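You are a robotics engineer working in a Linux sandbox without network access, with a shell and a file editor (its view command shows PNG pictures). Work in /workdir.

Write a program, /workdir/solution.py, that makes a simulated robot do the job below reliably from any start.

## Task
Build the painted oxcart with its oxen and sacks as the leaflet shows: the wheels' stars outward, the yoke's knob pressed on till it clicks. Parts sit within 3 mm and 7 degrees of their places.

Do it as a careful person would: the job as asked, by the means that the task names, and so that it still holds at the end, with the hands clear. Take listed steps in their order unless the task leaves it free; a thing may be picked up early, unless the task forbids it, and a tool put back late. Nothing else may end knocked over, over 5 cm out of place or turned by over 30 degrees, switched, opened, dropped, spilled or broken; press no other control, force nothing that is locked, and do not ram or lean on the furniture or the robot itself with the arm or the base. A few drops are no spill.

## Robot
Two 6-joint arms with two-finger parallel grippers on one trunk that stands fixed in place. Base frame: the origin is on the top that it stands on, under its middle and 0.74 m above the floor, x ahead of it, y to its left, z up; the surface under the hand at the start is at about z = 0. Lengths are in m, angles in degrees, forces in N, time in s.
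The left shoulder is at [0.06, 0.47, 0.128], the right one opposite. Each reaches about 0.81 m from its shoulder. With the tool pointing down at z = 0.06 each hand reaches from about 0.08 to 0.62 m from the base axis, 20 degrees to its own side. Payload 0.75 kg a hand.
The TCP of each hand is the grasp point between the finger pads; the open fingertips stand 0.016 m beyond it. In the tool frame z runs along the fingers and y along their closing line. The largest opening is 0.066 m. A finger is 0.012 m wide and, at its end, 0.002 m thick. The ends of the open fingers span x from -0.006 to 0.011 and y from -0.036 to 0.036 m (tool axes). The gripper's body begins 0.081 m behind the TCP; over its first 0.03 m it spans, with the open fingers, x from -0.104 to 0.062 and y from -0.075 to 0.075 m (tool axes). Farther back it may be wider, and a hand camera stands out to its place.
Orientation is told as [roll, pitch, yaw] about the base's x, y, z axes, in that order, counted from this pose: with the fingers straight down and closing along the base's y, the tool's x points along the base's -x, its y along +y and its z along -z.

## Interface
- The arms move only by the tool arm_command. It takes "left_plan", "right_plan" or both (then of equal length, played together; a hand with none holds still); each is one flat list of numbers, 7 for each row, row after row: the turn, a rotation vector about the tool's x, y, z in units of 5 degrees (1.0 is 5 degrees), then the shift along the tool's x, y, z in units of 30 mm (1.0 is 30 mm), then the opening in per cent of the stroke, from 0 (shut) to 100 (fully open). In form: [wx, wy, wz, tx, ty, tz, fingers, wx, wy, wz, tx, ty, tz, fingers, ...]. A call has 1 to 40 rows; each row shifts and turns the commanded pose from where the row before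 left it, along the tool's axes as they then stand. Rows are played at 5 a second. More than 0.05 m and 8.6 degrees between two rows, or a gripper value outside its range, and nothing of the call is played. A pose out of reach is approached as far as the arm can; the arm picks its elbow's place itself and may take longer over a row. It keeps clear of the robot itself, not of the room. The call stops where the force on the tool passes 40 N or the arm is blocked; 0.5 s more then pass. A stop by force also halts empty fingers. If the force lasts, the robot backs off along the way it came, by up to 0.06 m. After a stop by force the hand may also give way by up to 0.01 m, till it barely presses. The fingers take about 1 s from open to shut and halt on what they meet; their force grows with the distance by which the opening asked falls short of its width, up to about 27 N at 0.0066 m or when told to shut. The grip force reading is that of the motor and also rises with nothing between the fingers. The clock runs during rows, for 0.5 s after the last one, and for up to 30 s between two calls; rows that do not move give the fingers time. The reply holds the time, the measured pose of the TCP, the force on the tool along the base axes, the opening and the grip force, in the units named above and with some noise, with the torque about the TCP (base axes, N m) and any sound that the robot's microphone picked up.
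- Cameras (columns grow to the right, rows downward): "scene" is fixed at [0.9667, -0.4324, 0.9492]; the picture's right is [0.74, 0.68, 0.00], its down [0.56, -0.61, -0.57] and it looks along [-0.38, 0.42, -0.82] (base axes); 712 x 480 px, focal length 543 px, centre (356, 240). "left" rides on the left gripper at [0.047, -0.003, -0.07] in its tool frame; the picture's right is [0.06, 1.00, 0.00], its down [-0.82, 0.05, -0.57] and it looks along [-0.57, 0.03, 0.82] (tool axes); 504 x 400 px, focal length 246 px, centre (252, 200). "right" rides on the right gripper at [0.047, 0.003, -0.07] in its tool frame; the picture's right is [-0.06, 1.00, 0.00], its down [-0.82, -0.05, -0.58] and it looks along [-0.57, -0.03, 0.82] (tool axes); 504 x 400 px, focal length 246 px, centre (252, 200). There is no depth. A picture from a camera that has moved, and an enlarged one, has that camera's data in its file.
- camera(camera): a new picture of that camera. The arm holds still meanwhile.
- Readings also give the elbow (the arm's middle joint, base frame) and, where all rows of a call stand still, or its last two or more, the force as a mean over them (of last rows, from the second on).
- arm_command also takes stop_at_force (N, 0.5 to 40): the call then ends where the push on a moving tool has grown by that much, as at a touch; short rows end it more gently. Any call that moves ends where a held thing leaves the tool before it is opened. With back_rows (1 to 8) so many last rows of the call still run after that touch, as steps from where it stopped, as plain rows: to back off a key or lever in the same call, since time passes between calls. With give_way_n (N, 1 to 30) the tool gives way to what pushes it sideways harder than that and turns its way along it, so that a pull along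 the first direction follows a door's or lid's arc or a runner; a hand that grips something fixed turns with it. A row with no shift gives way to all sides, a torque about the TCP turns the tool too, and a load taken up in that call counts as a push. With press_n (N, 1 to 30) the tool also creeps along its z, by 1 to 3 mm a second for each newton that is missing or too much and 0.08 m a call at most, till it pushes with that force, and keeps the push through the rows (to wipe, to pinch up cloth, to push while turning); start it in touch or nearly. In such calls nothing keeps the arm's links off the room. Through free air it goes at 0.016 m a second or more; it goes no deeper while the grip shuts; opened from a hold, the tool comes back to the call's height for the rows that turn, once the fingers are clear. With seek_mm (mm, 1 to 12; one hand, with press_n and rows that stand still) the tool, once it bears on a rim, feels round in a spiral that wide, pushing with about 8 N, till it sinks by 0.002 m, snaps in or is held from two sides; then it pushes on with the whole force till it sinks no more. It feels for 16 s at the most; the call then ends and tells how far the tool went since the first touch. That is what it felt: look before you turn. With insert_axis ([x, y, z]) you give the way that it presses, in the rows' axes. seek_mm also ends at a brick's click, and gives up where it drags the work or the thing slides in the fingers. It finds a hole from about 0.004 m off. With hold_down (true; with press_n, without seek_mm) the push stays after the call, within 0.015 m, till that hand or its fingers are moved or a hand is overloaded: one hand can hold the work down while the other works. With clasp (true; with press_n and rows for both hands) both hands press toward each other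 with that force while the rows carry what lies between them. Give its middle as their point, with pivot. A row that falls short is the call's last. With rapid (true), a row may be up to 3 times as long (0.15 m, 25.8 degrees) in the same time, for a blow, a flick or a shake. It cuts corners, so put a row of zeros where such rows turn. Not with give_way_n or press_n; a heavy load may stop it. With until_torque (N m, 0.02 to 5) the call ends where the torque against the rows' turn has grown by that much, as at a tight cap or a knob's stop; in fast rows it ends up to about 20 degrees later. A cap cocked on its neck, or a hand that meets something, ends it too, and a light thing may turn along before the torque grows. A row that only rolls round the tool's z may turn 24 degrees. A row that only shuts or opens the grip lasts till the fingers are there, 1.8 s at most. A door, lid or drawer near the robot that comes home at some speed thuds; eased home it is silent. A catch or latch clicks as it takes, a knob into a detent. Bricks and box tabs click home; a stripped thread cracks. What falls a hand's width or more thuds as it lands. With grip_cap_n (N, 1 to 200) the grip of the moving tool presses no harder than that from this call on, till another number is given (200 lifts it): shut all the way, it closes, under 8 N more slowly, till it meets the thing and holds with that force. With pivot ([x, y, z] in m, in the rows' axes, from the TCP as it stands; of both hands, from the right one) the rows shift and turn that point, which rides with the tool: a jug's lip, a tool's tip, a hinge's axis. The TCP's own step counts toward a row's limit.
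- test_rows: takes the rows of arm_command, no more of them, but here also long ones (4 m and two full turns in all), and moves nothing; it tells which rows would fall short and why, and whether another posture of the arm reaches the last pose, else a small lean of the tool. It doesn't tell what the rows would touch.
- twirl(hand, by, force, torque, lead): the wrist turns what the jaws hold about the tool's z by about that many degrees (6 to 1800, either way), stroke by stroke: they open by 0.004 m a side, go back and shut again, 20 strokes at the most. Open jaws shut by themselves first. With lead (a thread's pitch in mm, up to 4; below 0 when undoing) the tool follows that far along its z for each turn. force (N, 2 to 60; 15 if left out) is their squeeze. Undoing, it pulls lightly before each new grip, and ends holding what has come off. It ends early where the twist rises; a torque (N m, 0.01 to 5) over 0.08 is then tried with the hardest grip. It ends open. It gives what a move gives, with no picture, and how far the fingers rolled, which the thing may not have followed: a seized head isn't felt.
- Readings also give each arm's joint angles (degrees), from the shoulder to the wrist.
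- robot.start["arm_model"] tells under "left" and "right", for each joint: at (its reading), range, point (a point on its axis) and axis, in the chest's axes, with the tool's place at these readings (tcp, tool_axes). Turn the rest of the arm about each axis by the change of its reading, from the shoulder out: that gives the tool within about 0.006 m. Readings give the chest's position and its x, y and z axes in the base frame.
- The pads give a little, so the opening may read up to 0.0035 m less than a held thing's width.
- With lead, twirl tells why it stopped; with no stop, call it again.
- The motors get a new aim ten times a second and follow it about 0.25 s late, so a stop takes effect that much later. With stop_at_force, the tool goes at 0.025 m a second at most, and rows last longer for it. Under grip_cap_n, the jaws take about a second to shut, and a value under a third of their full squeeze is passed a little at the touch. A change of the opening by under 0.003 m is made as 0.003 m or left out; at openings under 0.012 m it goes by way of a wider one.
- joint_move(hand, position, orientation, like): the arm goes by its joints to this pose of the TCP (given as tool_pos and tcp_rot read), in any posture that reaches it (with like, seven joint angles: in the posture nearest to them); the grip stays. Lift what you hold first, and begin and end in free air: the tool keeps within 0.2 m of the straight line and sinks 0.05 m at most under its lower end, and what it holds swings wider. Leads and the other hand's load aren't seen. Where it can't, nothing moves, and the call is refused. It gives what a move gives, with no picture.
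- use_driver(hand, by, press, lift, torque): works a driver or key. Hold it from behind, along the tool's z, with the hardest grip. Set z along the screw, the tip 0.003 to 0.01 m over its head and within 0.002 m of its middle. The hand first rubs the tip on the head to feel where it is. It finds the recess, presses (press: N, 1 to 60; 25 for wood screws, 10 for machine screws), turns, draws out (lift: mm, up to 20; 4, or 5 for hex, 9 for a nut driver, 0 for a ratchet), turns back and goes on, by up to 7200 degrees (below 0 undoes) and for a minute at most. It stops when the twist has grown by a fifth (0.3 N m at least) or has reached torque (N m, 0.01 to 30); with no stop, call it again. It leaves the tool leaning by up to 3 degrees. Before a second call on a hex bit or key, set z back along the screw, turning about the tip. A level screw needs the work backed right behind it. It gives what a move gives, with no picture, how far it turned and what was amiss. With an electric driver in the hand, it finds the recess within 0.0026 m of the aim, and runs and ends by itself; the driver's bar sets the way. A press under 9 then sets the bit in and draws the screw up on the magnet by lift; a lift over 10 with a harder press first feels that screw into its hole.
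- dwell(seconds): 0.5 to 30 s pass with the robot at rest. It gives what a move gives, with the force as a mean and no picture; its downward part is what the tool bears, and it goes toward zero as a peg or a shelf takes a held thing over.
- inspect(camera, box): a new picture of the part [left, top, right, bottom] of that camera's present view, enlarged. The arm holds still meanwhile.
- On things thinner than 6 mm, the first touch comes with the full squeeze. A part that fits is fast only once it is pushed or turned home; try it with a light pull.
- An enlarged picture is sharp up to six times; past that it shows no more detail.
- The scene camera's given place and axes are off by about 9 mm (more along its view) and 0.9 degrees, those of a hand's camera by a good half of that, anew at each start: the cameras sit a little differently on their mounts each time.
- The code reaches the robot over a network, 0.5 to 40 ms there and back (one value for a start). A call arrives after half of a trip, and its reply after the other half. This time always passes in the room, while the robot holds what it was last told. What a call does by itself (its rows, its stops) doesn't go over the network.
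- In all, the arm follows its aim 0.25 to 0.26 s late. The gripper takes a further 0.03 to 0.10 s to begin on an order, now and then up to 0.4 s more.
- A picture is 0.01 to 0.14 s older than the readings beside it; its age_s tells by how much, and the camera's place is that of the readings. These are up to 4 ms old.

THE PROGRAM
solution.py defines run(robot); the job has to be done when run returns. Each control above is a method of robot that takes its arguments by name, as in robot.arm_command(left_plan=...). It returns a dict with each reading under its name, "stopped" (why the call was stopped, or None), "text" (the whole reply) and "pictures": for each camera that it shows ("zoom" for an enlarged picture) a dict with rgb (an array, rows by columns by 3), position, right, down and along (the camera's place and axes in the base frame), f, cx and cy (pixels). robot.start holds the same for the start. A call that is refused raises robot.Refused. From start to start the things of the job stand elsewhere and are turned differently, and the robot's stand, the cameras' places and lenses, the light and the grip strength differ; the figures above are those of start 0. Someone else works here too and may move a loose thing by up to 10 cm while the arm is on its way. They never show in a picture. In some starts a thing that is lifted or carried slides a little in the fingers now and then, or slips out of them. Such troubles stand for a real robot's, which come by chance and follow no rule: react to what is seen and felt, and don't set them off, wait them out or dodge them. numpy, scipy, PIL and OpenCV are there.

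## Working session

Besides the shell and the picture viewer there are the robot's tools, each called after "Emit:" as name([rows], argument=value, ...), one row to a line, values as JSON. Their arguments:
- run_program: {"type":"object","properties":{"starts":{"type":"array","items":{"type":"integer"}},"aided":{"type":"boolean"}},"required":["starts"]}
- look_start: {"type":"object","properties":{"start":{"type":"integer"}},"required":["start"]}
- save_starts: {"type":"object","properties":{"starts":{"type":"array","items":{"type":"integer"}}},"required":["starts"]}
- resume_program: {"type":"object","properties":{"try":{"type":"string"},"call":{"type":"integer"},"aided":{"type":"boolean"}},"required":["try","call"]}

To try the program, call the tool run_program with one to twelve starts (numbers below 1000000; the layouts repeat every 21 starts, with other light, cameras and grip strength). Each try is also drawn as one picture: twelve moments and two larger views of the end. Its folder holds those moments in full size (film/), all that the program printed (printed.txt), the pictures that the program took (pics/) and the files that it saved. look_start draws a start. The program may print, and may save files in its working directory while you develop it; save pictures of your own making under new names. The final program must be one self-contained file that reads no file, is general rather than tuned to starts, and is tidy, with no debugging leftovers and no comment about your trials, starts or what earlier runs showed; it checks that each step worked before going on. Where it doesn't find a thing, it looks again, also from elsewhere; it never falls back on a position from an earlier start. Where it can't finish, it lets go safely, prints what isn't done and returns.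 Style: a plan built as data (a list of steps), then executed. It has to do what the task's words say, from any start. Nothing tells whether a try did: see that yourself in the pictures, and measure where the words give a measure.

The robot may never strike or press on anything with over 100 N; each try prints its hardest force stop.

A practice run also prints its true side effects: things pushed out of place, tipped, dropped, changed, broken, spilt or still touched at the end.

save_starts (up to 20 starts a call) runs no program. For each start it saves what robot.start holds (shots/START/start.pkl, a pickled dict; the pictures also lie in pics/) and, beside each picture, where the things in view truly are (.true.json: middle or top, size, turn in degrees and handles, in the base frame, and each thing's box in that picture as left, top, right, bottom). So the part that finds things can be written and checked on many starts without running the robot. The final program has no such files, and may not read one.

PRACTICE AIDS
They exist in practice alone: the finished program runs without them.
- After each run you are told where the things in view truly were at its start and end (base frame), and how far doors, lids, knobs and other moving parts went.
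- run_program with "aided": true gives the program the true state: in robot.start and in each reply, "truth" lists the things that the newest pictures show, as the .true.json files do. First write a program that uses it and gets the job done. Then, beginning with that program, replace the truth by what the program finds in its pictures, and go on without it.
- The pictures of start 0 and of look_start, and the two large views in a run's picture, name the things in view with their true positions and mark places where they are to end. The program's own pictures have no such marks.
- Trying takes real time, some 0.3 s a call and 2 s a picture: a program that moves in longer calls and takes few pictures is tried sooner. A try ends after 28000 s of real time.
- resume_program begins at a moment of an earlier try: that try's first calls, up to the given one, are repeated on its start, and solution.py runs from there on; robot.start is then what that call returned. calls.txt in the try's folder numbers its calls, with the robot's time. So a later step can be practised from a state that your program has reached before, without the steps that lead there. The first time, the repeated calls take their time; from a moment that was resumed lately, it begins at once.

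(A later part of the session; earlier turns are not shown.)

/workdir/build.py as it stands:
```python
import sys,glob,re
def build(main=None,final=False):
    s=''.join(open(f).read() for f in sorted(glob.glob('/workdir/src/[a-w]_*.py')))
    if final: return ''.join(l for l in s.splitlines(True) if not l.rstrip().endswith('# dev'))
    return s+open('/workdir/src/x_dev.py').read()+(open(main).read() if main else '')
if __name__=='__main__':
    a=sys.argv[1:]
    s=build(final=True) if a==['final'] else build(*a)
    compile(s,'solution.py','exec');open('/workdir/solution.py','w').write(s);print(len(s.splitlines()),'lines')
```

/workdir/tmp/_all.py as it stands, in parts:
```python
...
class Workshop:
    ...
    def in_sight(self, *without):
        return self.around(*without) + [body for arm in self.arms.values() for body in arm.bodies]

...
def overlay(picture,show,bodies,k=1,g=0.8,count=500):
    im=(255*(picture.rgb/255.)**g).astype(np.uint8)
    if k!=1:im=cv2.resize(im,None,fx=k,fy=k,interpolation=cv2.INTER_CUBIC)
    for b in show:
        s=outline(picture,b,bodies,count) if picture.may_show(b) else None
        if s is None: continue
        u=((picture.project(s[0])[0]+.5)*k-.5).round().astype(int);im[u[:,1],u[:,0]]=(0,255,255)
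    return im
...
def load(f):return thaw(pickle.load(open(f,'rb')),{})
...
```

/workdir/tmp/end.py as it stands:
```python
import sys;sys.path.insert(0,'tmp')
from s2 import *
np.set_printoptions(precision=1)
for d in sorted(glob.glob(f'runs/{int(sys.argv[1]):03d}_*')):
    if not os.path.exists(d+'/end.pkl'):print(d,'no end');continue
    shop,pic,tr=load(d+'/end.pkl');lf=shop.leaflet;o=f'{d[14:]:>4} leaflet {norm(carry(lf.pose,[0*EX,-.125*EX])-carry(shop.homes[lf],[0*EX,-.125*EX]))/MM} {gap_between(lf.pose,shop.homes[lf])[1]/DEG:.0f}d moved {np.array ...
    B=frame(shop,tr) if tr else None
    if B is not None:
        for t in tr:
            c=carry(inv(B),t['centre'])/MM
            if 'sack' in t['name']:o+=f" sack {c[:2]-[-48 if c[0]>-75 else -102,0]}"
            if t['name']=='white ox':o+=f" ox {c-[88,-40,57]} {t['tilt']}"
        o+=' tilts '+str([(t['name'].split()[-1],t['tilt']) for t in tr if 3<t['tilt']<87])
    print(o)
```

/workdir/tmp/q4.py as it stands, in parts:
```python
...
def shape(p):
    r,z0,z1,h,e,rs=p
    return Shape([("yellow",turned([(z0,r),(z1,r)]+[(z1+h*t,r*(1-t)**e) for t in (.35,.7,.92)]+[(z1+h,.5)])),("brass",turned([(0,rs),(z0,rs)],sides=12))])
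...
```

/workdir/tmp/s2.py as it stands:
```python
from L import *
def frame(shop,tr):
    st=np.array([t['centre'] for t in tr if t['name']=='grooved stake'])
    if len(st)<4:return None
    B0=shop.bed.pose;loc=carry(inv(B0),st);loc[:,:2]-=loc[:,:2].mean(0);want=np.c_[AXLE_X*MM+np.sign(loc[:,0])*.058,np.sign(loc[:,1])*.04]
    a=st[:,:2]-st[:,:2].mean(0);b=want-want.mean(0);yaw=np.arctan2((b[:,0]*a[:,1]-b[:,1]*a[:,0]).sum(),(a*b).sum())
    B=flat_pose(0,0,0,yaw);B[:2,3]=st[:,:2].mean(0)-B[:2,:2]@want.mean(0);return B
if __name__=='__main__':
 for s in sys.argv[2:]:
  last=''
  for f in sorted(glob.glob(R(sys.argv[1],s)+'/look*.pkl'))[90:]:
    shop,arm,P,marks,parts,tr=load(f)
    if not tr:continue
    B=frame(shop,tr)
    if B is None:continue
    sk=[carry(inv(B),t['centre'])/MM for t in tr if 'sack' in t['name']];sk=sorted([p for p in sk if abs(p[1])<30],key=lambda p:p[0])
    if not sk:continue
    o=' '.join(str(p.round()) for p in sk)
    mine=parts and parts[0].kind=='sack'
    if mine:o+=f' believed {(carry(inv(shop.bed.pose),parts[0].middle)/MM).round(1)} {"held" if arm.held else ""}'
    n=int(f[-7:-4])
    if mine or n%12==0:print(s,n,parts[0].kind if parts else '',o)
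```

```bash
cd /workdir && ./py tmp/end.py 038; ./T 038 55 | cut -c1-200 | head -70
```

```text
  23 leaflet [31.3 30.7] 3d moved [70.4  1.1  0.5] sack [-1.   0.2] ox [-0.9 -1.4  0. ] 0 sack [0.9 1.8] tilts [('linchpin', 4), ('linchpin', 4)]
  25 leaflet [41.2 30. ] 10d moved [84.5  0.3  0.4] sack [ 0.4 -0.3] ox [-1.   0.6  0. ] 0 sack [ 1.6 -0.4] tilts [('linchpin', 4), ('linchpin', 5)]
  27 leaflet [35.3 36. ] 1d moved [94.4  0.1  3.3] sack [2.9 0.7] ox [-1.2  0.6  0. ] 0 sack [-0.   0.9] tilts [('linchpin', 4), ('linchpin', 4)]
  35 leaflet [34.9 43.9] 6d moved [56.1  1.8  1.8] sack [1.6 0.6] ox [-0.9  0.   0. ] 0 sack [-1.6 -0.6] tilts [('linchpin', 4), ('linchpin', 5)]
  37 leaflet [38.6 40.2] 9d moved [119.8   0.4   0.7] sack [ 0.5 -0. ] ox [-0.   0.8  0. ] 0 sack [-1.5 -0. ] tilts [('linchpin', 4), ('linchpin', 4)]
  38 leaflet [35.9 35.7] 3d moved [85.3  0.   3.5] sack [1.9 1.5] ox [0.2 0.9 0. ] 0 sack [-0.  2.] tilts [('linchpin', 4)]
  40 leaflet [44.5 43.8] 9d moved [118.5   1.2   0.3] sack [-0.3 -0.5] ox [0.1 1.1 0. ] 0 sack [-0.3 -2.5] tilts [('linchpin', 4)]
  41 leaflet [41.3 41.4] 2d moved [72.4  0.3  0.6] sack [ 0.8 -0.6] ox [-0.5  0.5  0. ] 0 sack [1.2 0.9] tilts [('linchpin', 5)]
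  45 leaflet [30.8 30.3] 4d moved [76.   0.5  0.2] sack [1.9 2.6] ox [-0.7  0.1  0. ] 0 sack [0.2 1.1] tilts [('linchpin', 4), ('linchpin', 4)]
  47 leaflet [36.3 43.5] 4d moved [57.4  2.9  3.9] sack [ 1.8 -0. ] ox [0.2 0.4 0. ] 0 sack [0.7 1.1] tilts [('linchpin', 4), ('linchpin', 4)]
  50 leaflet [32.6 28.3] 6d moved [20.4  2.   0.1] sack [0.7 0.5] ox [-0.7 -0.1  0. ] 0 sack [ 1.2 -2.2] tilts [('linchpin', 4), ('linchpin', 5)]
  55 leaflet [34.3 34.6] 1d moved [82.8  2.   0.2] sack [-143.6  222.1] ox [-411.6   99.7   -7. ] 0 sack [ 254.5 -277.9] tilts []
== 038_start55 <93 L12 ! lost linchpin> <pleaflet> <pleaflet> <pbed> <pbed> <pbed> <pleaflet> <pleaflet> <pleaflet> <pbed>
411 L32 PUT left wheel R 0.88: 0.3 => 1d -0.0 0.6 0.2 <pbed> <pbed>
543 L42 PUT right wheel HAND L 17.19:
565 L45 PUT right wheel HAND R 10.37:
588 L48 PUT right wheel HAND L 18.86:
609 L51 PUT right wheel HAND R 12.16:
632 L54 PUT right wheel HAND L 20.91:
655 L57 PUT right wheel HAND R 13.97:
676 L60 PUT right wheel HAND L 23.21:
701 L63 PUT right wheel HAND R 16.25:
725 L66 PUT right wheel HAND L 25.14:
748 L69 PUT right wheel HAND R 17.9:
769 L72 PUT right wheel HAND L 26.94:
790 L75 PUT right wheel HAND R 20.36:
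815 L78 PUT right wheel HAND L 29.12:
837 L81 PUT right wheel HAND R 22.18:
861 L84 PUT right wheel HAND L 30.8:
882 L87 PUT right wheel HAND R 24.41:
903 L90 PUT right wheel HAND L 32.87:
924 L93 PUT right wheel HAND R 26.08:
948 L96 PUT right wheel HAND L 34.86:
971 L99 PUT right wheel HAND R 28.46:
996 L102 PUT right wheel HAND L 37.08:
1018 L105 PUT right wheel HAND R 30.11:
1041 L108 PUT right wheel HAND L 38.82:
1062 L111 PUT right wheel HAND R 32.07:
1084 L114 PUT right wheel HAND L 41.0:
1108 L117 PUT right wheel HAND R 34.29:
1134 L120 PUT right wheel HAND L 42.94:
1162 L123 PUT None HAND R 12.07:
1183 L126 PUT None STOP wheel L 5.82: 0.0 => 0d -0.7 0.1 -0.1 <1218 L130 end 2232.02>
```

```bash
cd /workdir && cat tmp/end.py; for s in 23 25 27 35 37 38 40 41 45 47 50; do echo $s $(grep "! sack" runs/038_start$s/out.txt | cut -d' ' -f5- | tr -s ' ' | tr '\n' ' '); done; W=150 ./T 038 23 25 27 35 37 38 40 41 45 47 50 | cut -c1-210
```

```text
import sys;sys.path.insert(0,'tmp')
from s2 import *
np.set_printoptions(precision=1)
for d in sorted(glob.glob(f'runs/{int(sys.argv[1]):03d}_*')):
    if not os.path.exists(d+'/end.pkl'):print(d,'no end');continue
    shop,pic,tr=load(d+'/end.pkl');lf=shop.leaflet;o=f'{d[14:]:>4} leaflet {norm(carry(lf.pose,[0*EX,-.125*EX])-carry(shop.homes[lf],[0*EX,-.125*EX]))/MM} {gap_between(lf.pose,shop.homes[lf])[1]/DEG:.0f}d moved {np.array([gap_between(b.pose,shop.homes[b])[0] for b in shop.floors])/MM}'
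    B=frame(shop,tr) if tr else None
    if B is not None:
        for t in tr:
            c=carry(inv(B),t['centre'])/MM
            if 'sack' in t['name']:o+=f" sack {c[:2]-[-48 if c[0]>-75 else -102,0]}"
            if t['name']=='white ox':o+=f" ox {c-[88,-40,57]} {t['tilt']}"
        o+=' tilts '+str([(t['name'].split()[-1],t['tilt']) for t in tr if 3<t['tilt']<87])
    print(o)
23 [-43.3 3.69 92.68] [-99.88 0.1 93.75] [-49.1 -0.79 93.08] [-100.72 -0.29 94.12] [-49.55 -1.04 93.42] [-103.41 -1.85 93.23] [-49.34 -1.41 93.11] [-101.35 0.59 92.95]
25 [-44.75 3.85 92.94] [-99.49 4.38 93.65] [-47.41 -1.06 93.22] [-103.55 -0.54 93.64]
27 [-47.61 -0.2 92.48] [-100.11 -0.22 92.98]
35 [-46.62 4.1 91.93] [-100.5 -0.8 92.64] [-49.54 0.09 93.04] [-101.84 0.26 92.63]
37 [-47.81 1.26 93.43] [-103.8 0.18 92.87]
38 [-49.96 -1.26 94.14] [-101.27 -0.06 93.94] [-48.8 1.22 93.75] [-102.11 -0.32 94.67] [-48.67 1.1 93.8 ] [-101.51 0.72 94.11]
40 [-49.33 -1.18 93.75] [-102.77 -0.05 92.7 ]
41 [-46.48 -0.09 92.15] [-101.71 0.06 92.94]
45 [-49.59 0.92 93.84] [-99.73 1.81 93.41] [-50.48 0.75 94.59] [-101.73 -0.47 94.3 ] [-50.25 -0.43 94.04] [-101.62 -0.64 94.55] [-48.58 0.95 93.85] [-102.06 -1.03 94.89] [-48.37 1.04 94.16] [-101.09 0.35 94.85] [-48.46 1.17 94.24] [-100.18 -1.5 94.76] [-48.7 0.81 94.5 ] [-103.39 0.23 94.13]
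47 [-48.95 3.72 93.03] [-100.75 0.41 92.53] [-46.91 -0.11 92.48] [-100.29 0.52 92.59]
50 [-45.55 -0.42 93.87] [-102. -0.38 92.75] [-47.07 1.33 93.93] [-100.08 -0.49 94.21]
== 038_start23 <pleaflet> <pbed> <pbed>
475 L47 PUT right linchpin R 2.56: 1.4 => 2d 0.6 0.3 2.8
547 L55 PUT right linchpin R 2.95: 0.4 => 4d 0.5 0.1 2.1
1248 L121 PUT front sack R 0.8: 0.3 0.4 -0.0 0.3 => 1d -0.8 0.6 -0.0
1345 L131 PUT rear sack L 0.94: 0.5 0.6 => 3d 0.6 -2.6 0.0
1398 L137 GET rear sack R 0.96: <1410 L139 ! lost sack> <1410 L139 TROUBLE the sack isn't where it should be>
1457 L143 PUT rear sack R 4.4: 2.9 => 3d 0.6 -0.9 1.8
1723 L172 PUT knob STOP knob L 7.86: -0.8 => 0d -1.3 1.7 -2.0
1777 L179 PUT knob L 1.72: 1.6 => 2d -0.1 0.6 2.1
1821 L184 PRESS knob left 1.32 534.85: <1848 L186 HEARD None ['heard: snap']> <1848 L186 ! pressed 12 True [0.66 0.03 -1.23] [4.3 -2.5 30. ]> <1866 L1
1963 L198 PUT front sack L 3.74: 0.1 0.4 => 2d 2.0 -1.5 0.1 <2023 L205 ! sack [-49.1 -0.79 93.08]> <2028 L206 ! sack [-100.72 -0.29 94.12]>
2059 L209 PUT rear sack R 3.21: 0.5 0.9 => 3d 1.1 -2.1 0.0
2139 L218 PUT rear sack L 3.95: -0.1 -0.2 => 3d -0.9 -3.1 0.2
2217 L227 PUT rear sack L 2.5: 0.8 0.8 => 2d -0.6 -1.2 1.0 <2278 L233 ! sack [-49.55 -1.04 93.42]> <2283 L234 ! sack [-103.41 -1.85 93.23]>
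2314 L237 PUT rear sack R 3.61: 0.6 -0.0 0.1 => 1d -0.0 0.3 -0.2 <2377 L244 ! sack [-49.34 -1.41 93.11]> <2382 L245 ! sack [-101.35 0.59 92.95]> <2392
== 038_start25 <92 L12 ! lost linchpin> <pleaflet> <pbed>
758 L77 PUT rear right stake R 0.26: 11.0 10.9 11.1 0.5 => 0d 0.0 0.2 0.2
1193 L119 PUT front sack L 0.73: 1.4 1.7 1.8 => 2d 1.3 -0.7 0.7
1282 L128 PUT rear sack R 0.74: 0.0 0.3 0.3 => 2d 0.8 1.8 0.1
1442 L146 PUT white ox R 2.42: 2.3 => 12d -1.0 1.5 3.0
1501 L154 PUT white ox STOP white ox R 8.59: 0.8 => 1d 0.5 0.9 0.9
1551 L161 PUT white ox R 5.78: 0.5 => 0d -0.5 0.5 0.2
1609 L168 PUT black ox L 1.16: 0.5 => 1d 1.5 1.5 0.3 <pbed>
1765 L183 PUT knob STOP knob L 5.73: -0.1 => 2d 0.7 -1.2 -0.9
1822 L190 PUT knob L 0.98: 1.7 => 2d -0.3 0.1 2.4
1871 L195 PRESS knob left 1.27 529.45: <1899 L197 HEARD None ['heard: snap']> <1899 L197 ! pressed 13 True [-0.06 0.4 -1.27] [-4.1 7.2 33.8]> <1917 L1
1957 L202 PUT front sack R 2.27: 67.3 <1979 L205 HEARD stopped in row 6 (right hand): the force on the tool passed its limit> <1979 L205 TROUBLE the r
1985 L205 PUT front sack R 5.4: <2001 L206 HEARD stopped in row 6 (right hand): the force on the tool passed its limit> <2001 L206 TROUBLE the right a
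2007 L206 PUT front sack STOP sack R 6.1: <2008 L206 ! journey miss 19.46 4.46 [-0.52 1.98 1.58 1.57 0.86 -0.34] [0.21 -2.3 -1.2> -0.8 => 1d -6.1 9.8 
2140 L221 PUT rear sack R 0.61: 0.5 0.3 => 2d -2.0 -0.7 0.1
2219 L230 PUT rear sack L 3.77: 0.6 0.8 1.1 1.0 <2290 L237 ! lost sack> <2290 L237 TROUBLE the sack isn't where it should be>
2334 L241 PUT rear sack R 3.98: 0.7 => 4d -1.1 -2.6 2.4 <2390 L247 ! sack [-47.41 -1.06 93.22]> <2395 L248 ! sack [-103.55 -0.54 93.64]> <2405 L248 en
== 038_start27 <pleaflet> <193 L22 ! blocked> <pleaflet> <pbed> <pbed> <pbed>
550 L52 PUT right linchpin R 1.2: 0.7 => 3d -0.6 0.5 2.1
1547 L145 PUT black ox STOP black ox L 3.4: 0.5 => 3d -5.1 -1.7 -0.9
1667 L159 PUT yoke R 3.8: 11.1 <1720 L163 TROUBLE the yoke can't be set in from this grip>
1726 L163 PUT yoke STOP yoke R 11.13: -0.5 => 0d -3.0 -0.2 -0.3
1814 L174 GET knob L 2.0: <1826 L176 TROUBLE the knob lies otherwise than it seemed>
1862 L179 PUT knob STOP knob L 5.3: -0.6 => 3d -1.8 -0.4 -1.4
1966 L191 PRESS knob left 1.19 530.64: <1988 L193 HEARD None ['heard: snap']> <1988 L193 ! pressed 8 True [-0.11 -1.02 -1.98] [-6.4 4.1 19.6]> <2006 L
== 038_start35 <pleaflet> <pleaflet> <pbed> <pbed>
966 L92 PUT right side L 3.0: 2.1 => 2d 2.1 1.3 3.0
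1154 L110 PUT rear gate R 5.03: 0.8 => 0d 0.1 -0.5 0.3
1313 L126 PUT rear sack R 1.55: 1.4 1.6 => 1d -2.5 -0.1 0.7
1469 L143 PUT white ox R 0.86: 2.7 => 11d 1.1 0.8 5.1
1535 L151 PUT white ox L 3.31: 0.6 => 2d -0.2 -0.7 1.1 <pbed>
1626 L159 PUT black ox STOP black ox L 5.33: 0.7 => 1d -0.1 -3.5 -0.4
1809 L180 PUT knob STOP knob L 6.58: -0.1 => 2d -0.9 3.0 -1.8
1862 L187 PUT knob L 2.32: 1.4 => 2d -0.3 -0.8 2.0
1908 L192 PRESS knob left 0.71 538.76: <1928 L194 HEARD None ['heard: snap']> <1928 L194 ! pressed 6 True [-0.09 0.2 -1.74] [1. -0.2 18.1]> <1946 L195
1983 L199 PUT front sack L 3.69: 0.9 => 1d -0.5 1.1 0.4 <2031 L204 ! sack [-49.54 0.09 93.04]> <2036 L205 ! sack [-101.84 0.26 92.63]> <2046 L205 end 
== 038_start37 <pleaflet> <pleaflet> <pleaflet> <pleaflet> <pleaflet> <pbed> <pbed>
485 L44 PUT left linchpin L 0.87: 1.1 => 4d -0.6 -0.4 2.1
1050 L96 PUT right side R 0.68: 46.8 5.2 => 1d -2.0 4.2 2.8 <1112 L102 ! spread 7.45>
1130 L105 PUT right side R 3.69: 1.3 => 0d -3.0 1.6 -2.5
1372 L129 PUT front sack R 0.71: 1.5 1.1 1.0 => 1d -0.0 0.5 0.9
1525 L145 PUT white ox STOP white ox R 4.43: 0.4 => 0d -0.3 -0.7 1.2
1638 L159 PUT black ox STOP black ox L 5.22: 0.1 => 1d -1.4 0.7 -0.4
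1745 L173 PUT yoke R 4.94: -0.1 => 0d 0.1 -0.0 -0.2
1815 L180 PUT knob STOP knob L 6.87: 0.5 => 2d 1.2 -0.9 -0.9
1873 L187 PUT knob L 0.81: <1878 L188 TROUBLE the knob can't be set in from this grip>
1882 L188 PUT knob STOP knob L 9.31: -2.2 => 4d 0.5 -1.0 -2.8
1941 L195 PUT knob L 2.15: 2.5 => 1d -0.1 0.8 2.3
1988 L200 PRESS knob right 1.32 538.09: <2014 L202 HEARD None ['heard: snap']> <2014 L202 ! pressed 12 True [2.34 1.12 -3.59] [-0.9 -1.6 29.7]> <2032 
== 038_start38 <pleaflet> <pleaflet> <pbed> <pbed>
1246 L116 PUT front sack L 0.95: 0.8 1.5 2.1 => 1d 0.4 0.1 1.4
1470 L140 PUT black ox L 0.56: 0.9 => 0d 0.9 0.3 2.0
1540 L147 PUT yoke R 3.77: 10.6 <1580 L151 TROUBLE the yoke can't be set in from this grip>
1587 L151 PUT yoke STOP yoke R 8.58: -0.2 => 0d -0.3 -0.4 -0.8
1785 L171 PRESS knob right 1.33 539.22: <1807 L173 HEARD None ['heard: snap']> <1807 L173 ! pressed 7 True [0.88 0.11 -1.52] [1.6 -0.6 20. ]> <1825 L1
1925 L185 PUT front sack R 3.0: 0.1 -0.1 -0.2 => 1d -0.5 2.3 0.6 <2002 L193 ! sack [-48.8 1.22 93.75]> <2007 L194 ! sack [-102.11 -0.32 94.67]>
2038 L197 PUT rear sack R 3.26: -0.5 => 1d 0.7 1.8 0.3 <2090 L203 ! sack [-48.67 1.1 93.8 ]> <2095 L204 ! sack [-101.51 0.72 94.11]> <pleaflet> <2124 
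== 038_start40 <pleaflet> <pleaflet> <pbed> <pbed> <pbed> <pbed> <pleaflet> <pleaflet>
1410 L127 PUT rear sack R 0.85: 0.3 0.2 0.1 0.2 => 1d -1.6 -0.8 -0.4
1583 L145 PUT white ox STOP white ox R 12.35: 1.4 => 1d 0.5 -0.2 0.4
1701 L159 PUT black ox STOP black ox L 3.65: 1.3 => 0d 1.2 -0.5 1.2
1820 L173 PUT yoke HAND R 12.32:
1971 L189 PRESS knob left 1.19 531.93: <1989 L191 HEARD None ['heard: snap']> <1989 L191 ! pressed 4 True [0.33 -0.01 -1.22] [-7.8 8.4 11.5]> <2006 L1
== 038_start41 <pleaflet> <pbed> <pleaflet> <pleaflet> <pleaflet> <pleaflet>
1415 L134 PUT white ox STOP white ox R 6.86: 0.4 => 1d 1.8 0.2 -0.1
1524 L148 PUT black ox HAND L 19.76:
1546 L151 PUT black ox HAND R 14.14:
1567 L154 PUT black ox L 3.72: -0.2 => 12d -0.5 -1.6 2.6
1636 L162 PUT black ox L 6.96: 0.2 => 1d 0.6 0.6 1.1
1696 L169 PUT yoke STOP yoke R 10.73: <1697 L169 HEARD stopped in row 5 (right hand): the held thing left the tool; the comm> <1697 L169 TROUBLE the r
1717 L170 GET yoke HAND R 21.83: <1719 L170 ! journey miss 13.2 1.05 [0.07 -0.95 -0.46 0.79 0.94 -0.01] [-0.08 0.06 -0.>
1739 L173 PUT yoke HAND R 20.58:
1761 L176 PUT yoke HAND L 15.68:
1851 L186 PUT knob L 4.41: 1.7 => 1d 0.7 0.6 1.9
1901 L191 PRESS knob right 1.61 545.12: <1921 L193 HEARD None ['heard: snap']> <1921 L193 ! pressed 6 True [-0.22 -0.56 -0.98] [8. 6.9 18.8]> <1939 L1
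== 038_start45
143 L21 PUT left wheel HAND L 8.59:
170 L24 PUT left wheel STOP black ox R 11.65: 1.5 => 0d 0.5 -0.5 1.3 <pleaflet> <pbed> <pbed>
1007 L101 PUT right side R 0.5: 47.0 53.6 53.5 2.1 => 0d 1.2 1.8 3.3
1294 L129 PUT front sack R 0.66: 0.4 1.0 0.8 0.8 => 1d 1.8 2.4 0.5
1396 L140 PUT front sack L 3.73: 0.3 0.6 0.3 => 1d 1.2 -1.9 0.1
1484 L150 PUT front sack R 1.46: 2.0 1.8 => 3d -1.3 -0.8 2.0
1560 L158 PUT front sack L 2.59: 1.9 2.3 2.2 => 1d 0.3 -0.8 1.1
1646 L167 PUT rear sack L 0.75: 0.8 0.9 1.0 => 1d 1.2 0.2 -0.2
1739 L176 PUT white ox STOP white ox R 4.7: 1.5 => 3d -2.3 -1.6 1.2
1849 L190 PUT black ox STOP black ox R 6.07: 0.6 => 1d -2.4 0.7 -1.6
1961 L204 PUT yoke STOP yoke R 12.41: 0.1 => 1d -0.6 0.7 -0.2
2011 L211 PUT yoke HAND R 12.91:
2100 L221 PUT knob L 1.79: 1.2 => 2d -0.4 0.6 2.1
2146 L226 PRESS knob left 1.33 539.76: <2164 L228 HEARD None ['heard: snap']> <2164 L228 ! pressed 3 True [-0.14 0.27 -1.4 ] [3.9 -1.7 9.3]> <2182 L22
2218 L233 PUT rear sack R 3.94: 0.7 0.8 => 1d 0.4 0.8 -0.1 <2274 L239 ! sack [-50.48 0.75 94.59]> <2279 L240 ! sack [-101.73 -0.47 94.3 ]>
2314 L243 PUT front sack R 3.66: 0.2 0.7 => 1d -1.2 -0.7 0.1 <2370 L249 ! sack [-50.25 -0.43 94.04]> <2375 L250 ! sack [-101.62 -0.64 94.55]>
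2406 L253 PUT front sack R 3.95: 0.5 0.6 0.6 => 1d 2.3 1.5 0.1 <2476 L261 ! sack [-48.58 0.95 93.85]> <2481 L262 ! sack [-102.06 -1.03 94.89]>
2512 L265 PUT rear sack R 3.54: 0.6 1.1 => 1d 2.1 0.7 0.3
2590 L274 PUT rear sack L 3.16: 0.3 0.6 => 3d 0.2 -0.3 0.1 <2647 L280 ! sack [-48.37 1.04 94.16]> <2652 L281 ! sack [-101.09 0.35 94.85]>
2661 L281 GET rear sack R 0.87: <2672 L283 ! lost sack> <2672 L283 TROUBLE the sack isn't where it should be>
2718 L287 PUT rear sack L 3.66: 0.3 => 2d -1.0 -2.2 0.6
2784 L295 PUT rear sack R 1.69: 4.0 4.5 4.4 4.4 4.1 3.8 2.7 => 3d 2.0 -0.0 1.9 <2901 L305 ! journey miss 13.74 2.42 [0.13 1.51 0.05 -0.05 0.11 -1.12] 
2954 L311 PUT rear sack R 3.62: 0.2 => 1d -1.6 -0.0 0.1 <3000 L316 ! sack [-48.7 0.81 94.5 ]> <3005 L317 ! sack [-103.39 0.23 94.13]> <3015 L317 end 6
== 038_start47 <pleaflet> <148 L19 ! blocked> <pleaflet> <pbed> <pbed> <pbed> <pbed> <pbed>
742 L66 PUT front right stake L 0.31: -0.3 => 1d 0.8 -0.6 -0.3 <pbed>
839 L74 PUT rear left stake R 4.67: 1.3 => 0d -1.6 1.0 1.5
1076 L96 PUT right side L 2.41: <1077 L96 ! journey miss 18.31 1.95 [0.28 2.14 -0.64 0.3 -0.61 1.1 ] [0.06 0.35 -2.11> 0.7 => 2d 1.4 -1.9 -1.1
1241 L112 PUT rear gate L 4.62: 0.2 => 1d 0.3 0.1 -0.7
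1325 L120 PUT front sack R 1.35: -0.5 -0.5 0.8 -0.2 -0.6 => 1d -0.0 1.7 -0.4
1430 L131 PUT rear sack L 1.4: 0.1 0.3 => 1d 2.3 -0.2 0.2
1562 L147 PUT rear sack L 4.44: -0.0 -0.6 0.5 => 2d -0.1 -1.7 0.1
1646 L156 PUT white ox R 1.26: 0.9 => 1d -0.5 -1.0 -0.3 <pbed>
1734 L164 PUT black ox STOP black ox L 5.59: 0.9 => 1d -1.0 0.8 -0.3
1915 L185 PUT knob L 0.34: 2.1 => 2d -0.1 -0.7 2.1
1957 L190 PRESS knob left 1.12 492.81: <1979 L192 HEARD None ['heard: snap']> <1979 L192 ! pressed 8 True [-0.71 -1.3 -0.61] [-8.5 10.2 20.8]> <1996 L
2033 L197 PUT front sack L 3.73: 0.8 0.4 0.3 => 1d 0.8 -0.6 0.1 <2098 L204 ! sack [-46.91 -0.11 92.48]> <2104 L205 ! sack [-100.29 0.52 92.59]> <2114 
== 038_start50 <103 L14 ! lost linchpin> <pleaflet> <pleaflet> <pbed>
456 L44 PUT left linchpin R 3.26: 3.0 => 3d -0.7 0.1 2.2
531 L51 PUT right linchpin L 0.95: 1.4 => 4d 1.0 -0.5 2.4
948 L86 PUT left side R 4.24: -0.6 => 0d -0.6 -1.2 1.4
1040 L94 PUT right side L 1.0: 2.2 => 1d -1.2 -1.0 3.6
1424 L132 PUT rear sack L 1.44: 1.0 1.0 => 1d -0.6 0.0 1.3 <pbed>
1537 L141 PUT white ox R 2.58: 0.9 => 1d 0.1 0.1 0.8 <pbed>
1629 L149 PUT black ox STOP black ox L 5.26: 0.8 => 1d 0.2 1.2 0.5
1819 L170 PUT knob L 0.28: 1.6 => 3d -0.2 -0.5 2.2
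1866 L175 PRESS knob left 0.49 544.3: <1888 L177 HEARD None ['heard: snap']> <1888 L177 ! pressed 8 True [-0.98 -0.76 -3.48] [-3.5 6. 19.4]> <1905 L17
1946 L182 PUT front sack L 3.99: 0.9 0.5 0.6 => 1d -0.5 0.3 0.5 <2011 L189 ! sack [-47.07 1.33 93.93]> <2017 L190 ! sack [-100.08 -0.49 94.21]> <pleaf
```

```bash
cd /workdir && cat tmp/s2.py; grep -n -B1 -A6 '"sack"' src/c_parts.py | head -40; grep -n -A8 "^def sack" src/c_parts.py; cat tmp/vz.py; grep -n "! sack" -B1 runs/038_start45/out.txt | tail -6 | cut -c1-200
```

```text
from L import *
def frame(shop,tr):
    st=np.array([t['centre'] for t in tr if t['name']=='grooved stake'])
    if len(st)<4:return None
    B0=shop.bed.pose;loc=carry(inv(B0),st);loc[:,:2]-=loc[:,:2].mean(0);want=np.c_[AXLE_X*MM+np.sign(loc[:,0])*.058,np.sign(loc[:,1])*.04]
    a=st[:,:2]-st[:,:2].mean(0);b=want-want.mean(0);yaw=np.arctan2((b[:,0]*a[:,1]-b[:,1]*a[:,0]).sum(),(a*b).sum())
    B=flat_pose(0,0,0,yaw);B[:2,3]=st[:,:2].mean(0)-B[:2,:2]@want.mean(0);return B
if __name__=='__main__':
 for s in sys.argv[2:]:
  last=''
  for f in sorted(glob.glob(R(sys.argv[1],s)+'/look*.pkl'))[90:]:
    shop,arm,P,marks,parts,tr=load(f)
    if not tr:continue
    B=frame(shop,tr)
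    if B is None:continue
    sk=[carry(inv(B),t['centre'])/MM for t in tr if 'sack' in t['name']];sk=sorted([p for p in sk if abs(p[1])<30],key=lambda p:p[0])
    if not sk:continue
    o=' '.join(str(p.round()) for p in sk)
    mine=parts and parts[0].kind=='sack'
    if mine:o+=f' believed {(carry(inv(shop.bed.pose),parts[0].middle)/MM).round(1)} {"held" if arm.held else ""}'
    n=int(f[-7:-4])
    if mine or n%12==0:print(s,n,parts[0].kind if parts else '',o)
91-    "gate": panel_pieces("blue", 2.4, 28.3, [(35.1, 44.0), (30, 51), (17, 57.95), (0, 60.55)]),
92:    "sack": [("tan", turned([(0, 17.9), (6, 23), (20, 23.85), (32, 23.85), (44, 20.65), (54, 8.65)])),
93-             ("tan", turned([(54, 6), (67.65, 12.5)], sides=12)),
94-             ("crimson", turned([(54.7, 8.75), (58.6, 8.75)], sides=12)),
95-             ("green", turned([(15.95, 23.85), (19.6, 23.85)])), ("green", turned([(23.7, 23.85), (27.4, 23.85)]))],
96-    "white ox": ox_pieces("white"), "black ox": ox_pieces("black"), "yoke": yoke_pieces(),
97-    "knob": [("crimson", turned([(0, 7.7), (9.45, 7.7)])),
98-             ("crimson", turned([(9.45, 7.4), (15.0, 7.4), (16.5, 0.25)])),
--
136-                  Hold((0, 2.2, 30.2), EZ, 60, 2, (0,)))),
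137:    "sack": Kind("tan", 0, (UPRIGHT, (1, 0, 0)), (Hold((0, 0, 59), EX, 22, 0, (0,)), Hold((0, 0, 28), EX, 47, 0, (0,)))),
138-    "white ox": Kind("white", 1, OX_RESTS, OX_HOLDS), "black ox": Kind("black", 1, OX_RESTS, OX_HOLDS),
139-    "yoke": Kind("blue", 2, (UPRIGHT, (0, 1, 0), (0, 0, 1)),
140-                 (*(Hold((0, 0, 7.5), rot(EZ * turn * DEG) @ EY, 19, abs(turn) / 40) for turn in (0, -20, 20)),
141-                  Hold((22, 0, 8), EY, 13, 2), Hold((40, 0, 11), EY, 13, 3), Hold((40, 0, 11), EZ, 12, 3))),
142-    "knob": Kind("crimson", 0, (UPRIGHT, (1, 0, 0), (0, 0, 1)),
143-                 (Hold((0, 0, 8.5), EX, 15.3, 0, (0,)), Hold((0, 2.5, 8.5), EX, 15.3, 2.5, (0,))))}
--
178-    standing("rear gate", "gate", AXLE_X - 58, 0, DECK_TOP, 90, 53, 16),
179:    standing("front sack", "sack", AXLE_X + 27, 0, DECK_TOP, 0, 0, 75),
180:    standing("rear sack", "sack", AXLE_X - 27, 0, DECK_TOP, 0, 0, 75),
181-    standing("white ox", "white ox", 86.6, -40, PLATE_TOP + 0.7, 0, 5.5, 25),
182-    standing("black ox", "black ox", 86.6, 40, PLATE_TOP + 0.7, 0, 5.5, 25),
183-    standing("yoke", "yoke", POLE_PIN_X, 0, 90, 90, 21, 16),
184-    standing("knob", "knob", POLE_PIN_X, 0, 102, 0, 9, 16)]
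from L import *
run=R(sys.argv[1],sys.argv[2]);o=[]
for k in sys.argv[3:]:
    shop,arm,P,marks,parts,tr=load(f'{run}/look{int(k):03d}.pkl');col=[]
    for p in (P[2],P[3] if len(P)>3 else P[1]):
        im=overlay(p,shop.things+arm.fingers,shop.in_sight(),g=.65)
        c=np.clip(p.project(parts[0].middle)[0],120,p.size-120).astype(int);col.append(im[c[1]-120:c[1]+120,c[0]-100:c[0]+100])
    im=np.vstack(col).copy();cv2.putText(im,k,(3,16),0,.6,(255,255,0),2);o.append(im)
cv2.imwrite('tmp/m1.png',np.hstack(o)[:,:,::-1])
--
1578-[3000 3590] look316 right dtool [ 0.04 -0.33 -0.08 -1.15 -0.03  1.17] share 0.54 0.85 sack 0.72/0.58
1579:[3000 3590] ! sack [-48.7    0.81  94.5 ]
--
1582-[3005 3609] look317 right dtool [ 0.18  0.43  0.25  1.07 -0.43  0.24] share 0.57 0.86 sack 0.74/0.50
1583:[3005 3609] ! sack [-103.39    0.23   94.13]
```

```bash
cd /workdir && cat src/d_see.py
```

```text
# ---------------------------------------------------------------- pictures

def camera_pose(shot):
    axes = np.stack([shot["right"], shot["down"], shot["along"]], 1)
    return pose(shot["position"], Rotation.from_matrix(axes).as_matrix())


class Picture:
    def __init__(self, shot, eye):
        self.rgb, self.eye, self.f = np.asarray(shot["rgb"]), eye, shot["f"]
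        self.centre = np.array([shot["cx"], shot["cy"]]) - 0.5
        self.size = np.array(self.rgb.shape[1::-1])

    def project(self, points):
        local = carry(inv(self.eye.pose), points)
        return self.centre + self.f * local[..., :2] / np.maximum(local[..., 2:], 1e-3), local[..., 2]

    def rays(self, pixels):
        flat = (np.asarray(pixels, float) - self.centre) / self.f
        return np.concatenate([flat, np.ones_like(flat[..., :1])], -1) @ self.eye.pose[:3, :3].T

    def shows(self, pixels, margin=0):
        return ((pixels >= margin) & (pixels <= self.size - 1 - margin)).all(-1)

    def may_show(self, body):
        pixel, depth = self.project(body.middle)
        return depth > 0.01 and self.shows(pixel, -body.shape.radius * self.f / depth)

    def colours(self, pixels):
        grid = np.ascontiguousarray(pixels, np.float32).reshape(len(pixels), -1, 2)
        got = cv2.remap(self.rgb, grid, None, cv2.INTER_LINEAR, borderMode=cv2.BORDER_REPLICATE)
        return got.reshape(*np.shape(pixels)[:-1], 3).astype(np.float32)

    def cast(self, pixels, bodies):
        """Depth, body number, paint and normal of what the model expects at these pixels."""
        rays = self.rays(pixels)
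        depth, which = np.full(len(rays), np.inf), np.full(len(rays), -1)
        paint, normal = np.full(len(rays), "", "U8"), np.zeros((len(rays), 3))
        origin, ways = self.eye.pose[:3, 3], unit(rays)
        for number, body in enumerate(bodies):
            to, r = body.middle - origin, body.pose[:3, :3]
            rows = np.flatnonzero(to @ to - (ways @ to) ** 2 < body.shape.radius ** 2)
            if len(rows) and norm(to) > 0.03:
                d, piece, n = body.shape.cast(carry(inv(body.pose), origin), rays[rows] @ r)
                hit = d < depth[rows]
                rows = rows[hit]
                depth[rows], which[rows], normal[rows] = d[hit], number, n[hit] @ r.T
                paint[rows] = body.shape.paints[piece[hit]]
        return depth, which, paint, normal


def outline(picture, body, bodies, count=260):
    """Points on the edges of a body that should show: place, outward normal, paints on both sides."""
    e = body.shape.edges
    e = e[np.isin(body.shape.paints[e[:, 12].astype(int)], list(PAINTS))]
    view = carry(inv(body.pose), picture.eye.pose[:3, 3]) - e[:, :3]
    front_a, front_b = (e[:, 6:9] * view).sum(1) > 0, (e[:, 9:12] * view).sum(1) > 0
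    e = e[(front_a != front_b) | (front_a & ((e[:, 6:9] * e[:, 9:12]).sum(1) < 0.5))]
    a, b = carry(body.pose, e[:, :3]), carry(body.pose, e[:, 3:6])
    lengths = np.r_[0, np.cumsum(norm(np.cross(b - a, unit(a - picture.eye.pose[:3, 3]))))]
    along = (np.arange(count * 12) + 0.5) / (count * 12) * lengths[-1]
    k = np.searchsorted(lengths, along) - 1
    points = a[k] + (b - a)[k] * ((along - lengths[k]) / np.diff(lengths)[k])[:, None]
    pixels, depth = picture.project(points)
    keep = np.flatnonzero(picture.shows(pixels, 5) & (depth > 0.02))
    if len(keep) < 3:
        return None
    spacing = lengths[-1] / (count * 12) * picture.f / np.median(depth[keep])
    keep = keep[::max(1, len(keep) // count, int(2 / spacing))]
    points, pixels, depth, k = points[keep], pixels[keep], depth[keep], k[keep]
    tangent = unit(picture.project(points + 1e-4 * unit(b - a)[k])[0] - pixels)
    normals = tangent[:, ::-1] * [1, -1]
    bodies = [body] + [other for other in bodies if other is not body]
    n = len(points)
    sides = picture.cast(np.vstack([pixels - normals * 0.05, pixels + normals * 0.05,
                                    pixels - normals * 2.5, pixels + normals * 2.5]), bodies)
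    d, which, paint, facing = (v.reshape(4, n, *v.shape[1:]) for v in sides)
    own = body.shape.paints[e[k, 12].astype(int)]
    mine = (which[:2] == 0) & (paint[:2] == own) & (np.abs(d[:2] - depth) < 0.6 * MM)
    inner, rows = np.where(mine[0], 0, 1), np.arange(n)
    outer = 1 - inner
    normals[inner == 1] *= -1
    flat = ((facing[0] * facing[1]).sum(1) > 0.7) | (own == "finger")
    keep = mine.any(0) & (d[:2].min(0) > depth - 0.6 * MM) & ~(flat & (paint[0] == paint[1]))
    keep &= paint[2 + inner, rows] == own
    return points[keep], normals[keep], own[keep], paint[2 + outer, rows][keep]


def find_edges(picture, points, normals, inner, outer, reach):
    """How far along its normal each expected edge truly lies (pixels), and how sure that is."""
    pixels, depth = picture.project(points)
    span = float(np.clip(reach * picture.f / np.median(depth), 2.5, 150))
    step = max(1.0, span / 40)
    half = int(span / step) + 4
    t = np.arange(-half, half + 1) * step
    across = normals[:, None, ::-1] * [1, -1]
    spots = pixels[:, None] + t[:, None] * normals[:, None]
    colour = sum(picture.colours(spots + s * across) for s in (-1.2, 0, 1.2)) / 3
    colour = ndimage.gaussian_filter1d(colour, 0.7, axis=1)
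    slope = norm(np.gradient(np.log(colour + 25), axis=1))
    score = slope ** 2 / (slope ** 2 + 0.05 ** 2) * (slope / (slope + 0.1)) ** 0.5
    for paint in np.unique(inner):
        rows = inner == paint
        feature, rim = features(colour[rows]), "sheen" if paint in ("yellow", "brass") else paint
        behind, ahead = np.roll(likeness(feature, rim), 2, 1), np.roll(likeness(feature, paint), -2, 1)
        same = (outer[rows] == paint)[:, None]
        score[rows] *= behind * np.where(same, ahead, 1 - 0.8 * ahead)
    peak = (slope >= np.roll(slope, 1, 1)) & (slope > np.roll(slope, -1, 1))
    score *= peak * np.exp(-0.5 * (t / span) ** 2) * (np.abs(t) <= span)
    best, rows = np.clip(score.argmax(1), 1, len(t) - 2), np.arange(len(points))
    a, b, c = slope[rows, best - 1], slope[rows, best], slope[rows, best + 1]
    fine = np.clip(0.5 * (a - c) / np.minimum(a - 2 * b + c, -1e-6), -0.5, 0.5)
    return t[best] + fine * step, score[rows, best]


def fit(sights, loose, bodies, reaches):
    """Move the loose frames till the model's edges lie on those in the pictures.

    sights: (picture, body) pairs; loose: frame -> covariance of its pose; reaches: how far to search (mm).
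    Returns for each sight how many edges agree and how many should show, and each frame's covariance.
    """
    slot = {frame: slice(6 * i, 6 * i + 6) for i, frame in enumerate(loose)}
    expected = {frame: Frame(frame.local, frame.carrier) for frame in loose}
    for reach in reaches:
        found = {}
        for picture, body in sights:
            seen = outline(picture, body, bodies)
            if seen is not None and len(seen[0]) >= 3:
                offset, sure = find_edges(picture, *seen, reach * MM)
                target = (picture.project(seen[0])[0] * seen[1]).sum(1) + offset
                found[picture, body] = carry(inv(body.pose), seen[0]), seen[1], target, sure
        for softness in (0.8, 0.5, 0.3, 0.2, 0.2):
            h, g = np.zeros((6 * len(slot),) * 2), np.zeros(6 * len(slot))
            votes = {sight: (0, 0) for sight in sights}
            for frame, at in slot.items():
                h[at, at] = np.linalg.inv(loose[frame])
                g[at] = h[at, at] @ twist_between(frame.pose, expected[frame].pose)
            for (picture, body), (local, normals, target, sure) in found.items():
                points = carry(body.pose, local)
                pixels, depth = picture.project(points)
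                miss = target - (pixels * normals).sum(1)
                zoom = picture.f / np.maximum(depth, 0.02)
                pull = np.c_[normals, -((pixels - picture.centre) * normals).sum(1) / picture.f]
                pull = zoom[:, None] * pull @ picture.eye.pose[:3, :3].T
                noise = np.hypot(0.5, 0.15 * MM * zoom)
                weight = sure / (1 + (miss / np.maximum(noise * 1.5, softness * reach * MM * zoom)) ** 2) ** 2
                weight /= noise ** 2 * (1 + len(miss) / 40)
                j = np.zeros((len(miss), len(g)))
                for frames, sign in ((body.chain(), 1), (picture.eye.chain(), -1)):
                    for frame in slot.keys() & frames:
                        j[:, slot[frame]] += sign * np.c_[np.cross(points - frame.pose[:3, 3], pull), pull]
                h += j.T @ (j * weight[:, None])
                g += j.T @ (weight * miss)
                votes[picture, body] = np.sum((sure > 0.1) & (np.abs(miss) < 3 * noise)), len(miss)
            change = np.linalg.solve(h, g)
            for frame, at in slot.items():
                frame.pose = nudged(frame.pose, change[at])
    covariance = np.linalg.inv(h)
    return Fit(votes, {frame: covariance[at, at] for frame, at in slot.items()})


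class Fit(namedtuple("Fit", "votes covariance")):
    def count(self, bodies, eye=None):
        """How many edges of these bodies agree, and how many should show."""
        return sum((np.array(vote) for (picture, body), vote in self.votes.items()
                    if body in bodies and eye in (None, picture.eye)), np.zeros(2))

    def share(self, bodies, eye=None):
        agreeing, expected = self.count(bodies, eye)
        return agreeing / (expected + 5)

    def merit(self, body):
        return self.count([body]) @ [1, -0.45]

    def credit(self, body, eye=None):
        """Like share, but a body that can't be seen counts as agreeing."""
        agreeing, expected = self.count([body], eye)
        return (agreeing + 12) / (expected + 12)
```

```bash
cd /workdir && cat > tmp/s5.py <<'E'
from L import *
shop,arm,P,marks,parts,tr=load('runs/038_start45/look317.pkl')
print([t for t in tr if 'sack' in t['name'] or 'bed' in t['name']])
print([p.size for p in P])
o=[]
for p in (P[2],P[3]):
    a=overlay(p,parts,shop.in_sight(),g=.8)
    o.append(cv2.resize(a,None,fx=560/a.shape[0],fy=560/a.shape[0],interpolation=cv2.INTER_CUBIC)[:560])
cv2.imwrite('tmp/m1.png',np.hstack(o)[:,:,::-1])
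E
./py tmp/s5.py
```

```text
[{'name': 'oxcart bed', 'centre': [0.429, -0.019, 0.056], 'size': [0.18, 0.31, 0.111], 'yaw': 98.0, 'tilt': 0, 'foot_top_z': [0.0, 0.111]}, {'name': 'toy coffee sack', 'centre': [0.383, -0.022, 0.126], 'size': [0.047, 0.047, 0.068], 'yaw': 128.0, 'tilt': 0, 'foot_top_z': [0.092, 0.16]}, {'name': 'toy coffee sack', 'centre': [0.328, -0.031, 0.126], 'size': [0.047, 0.047, 0.068], 'yaw': -39.0, 'tilt': 0, 'foot_top_z': [0.092, 0.16]}]
[array([712, 480]), array([504, 400]), array([712, 480]), array([504, 400])]
```

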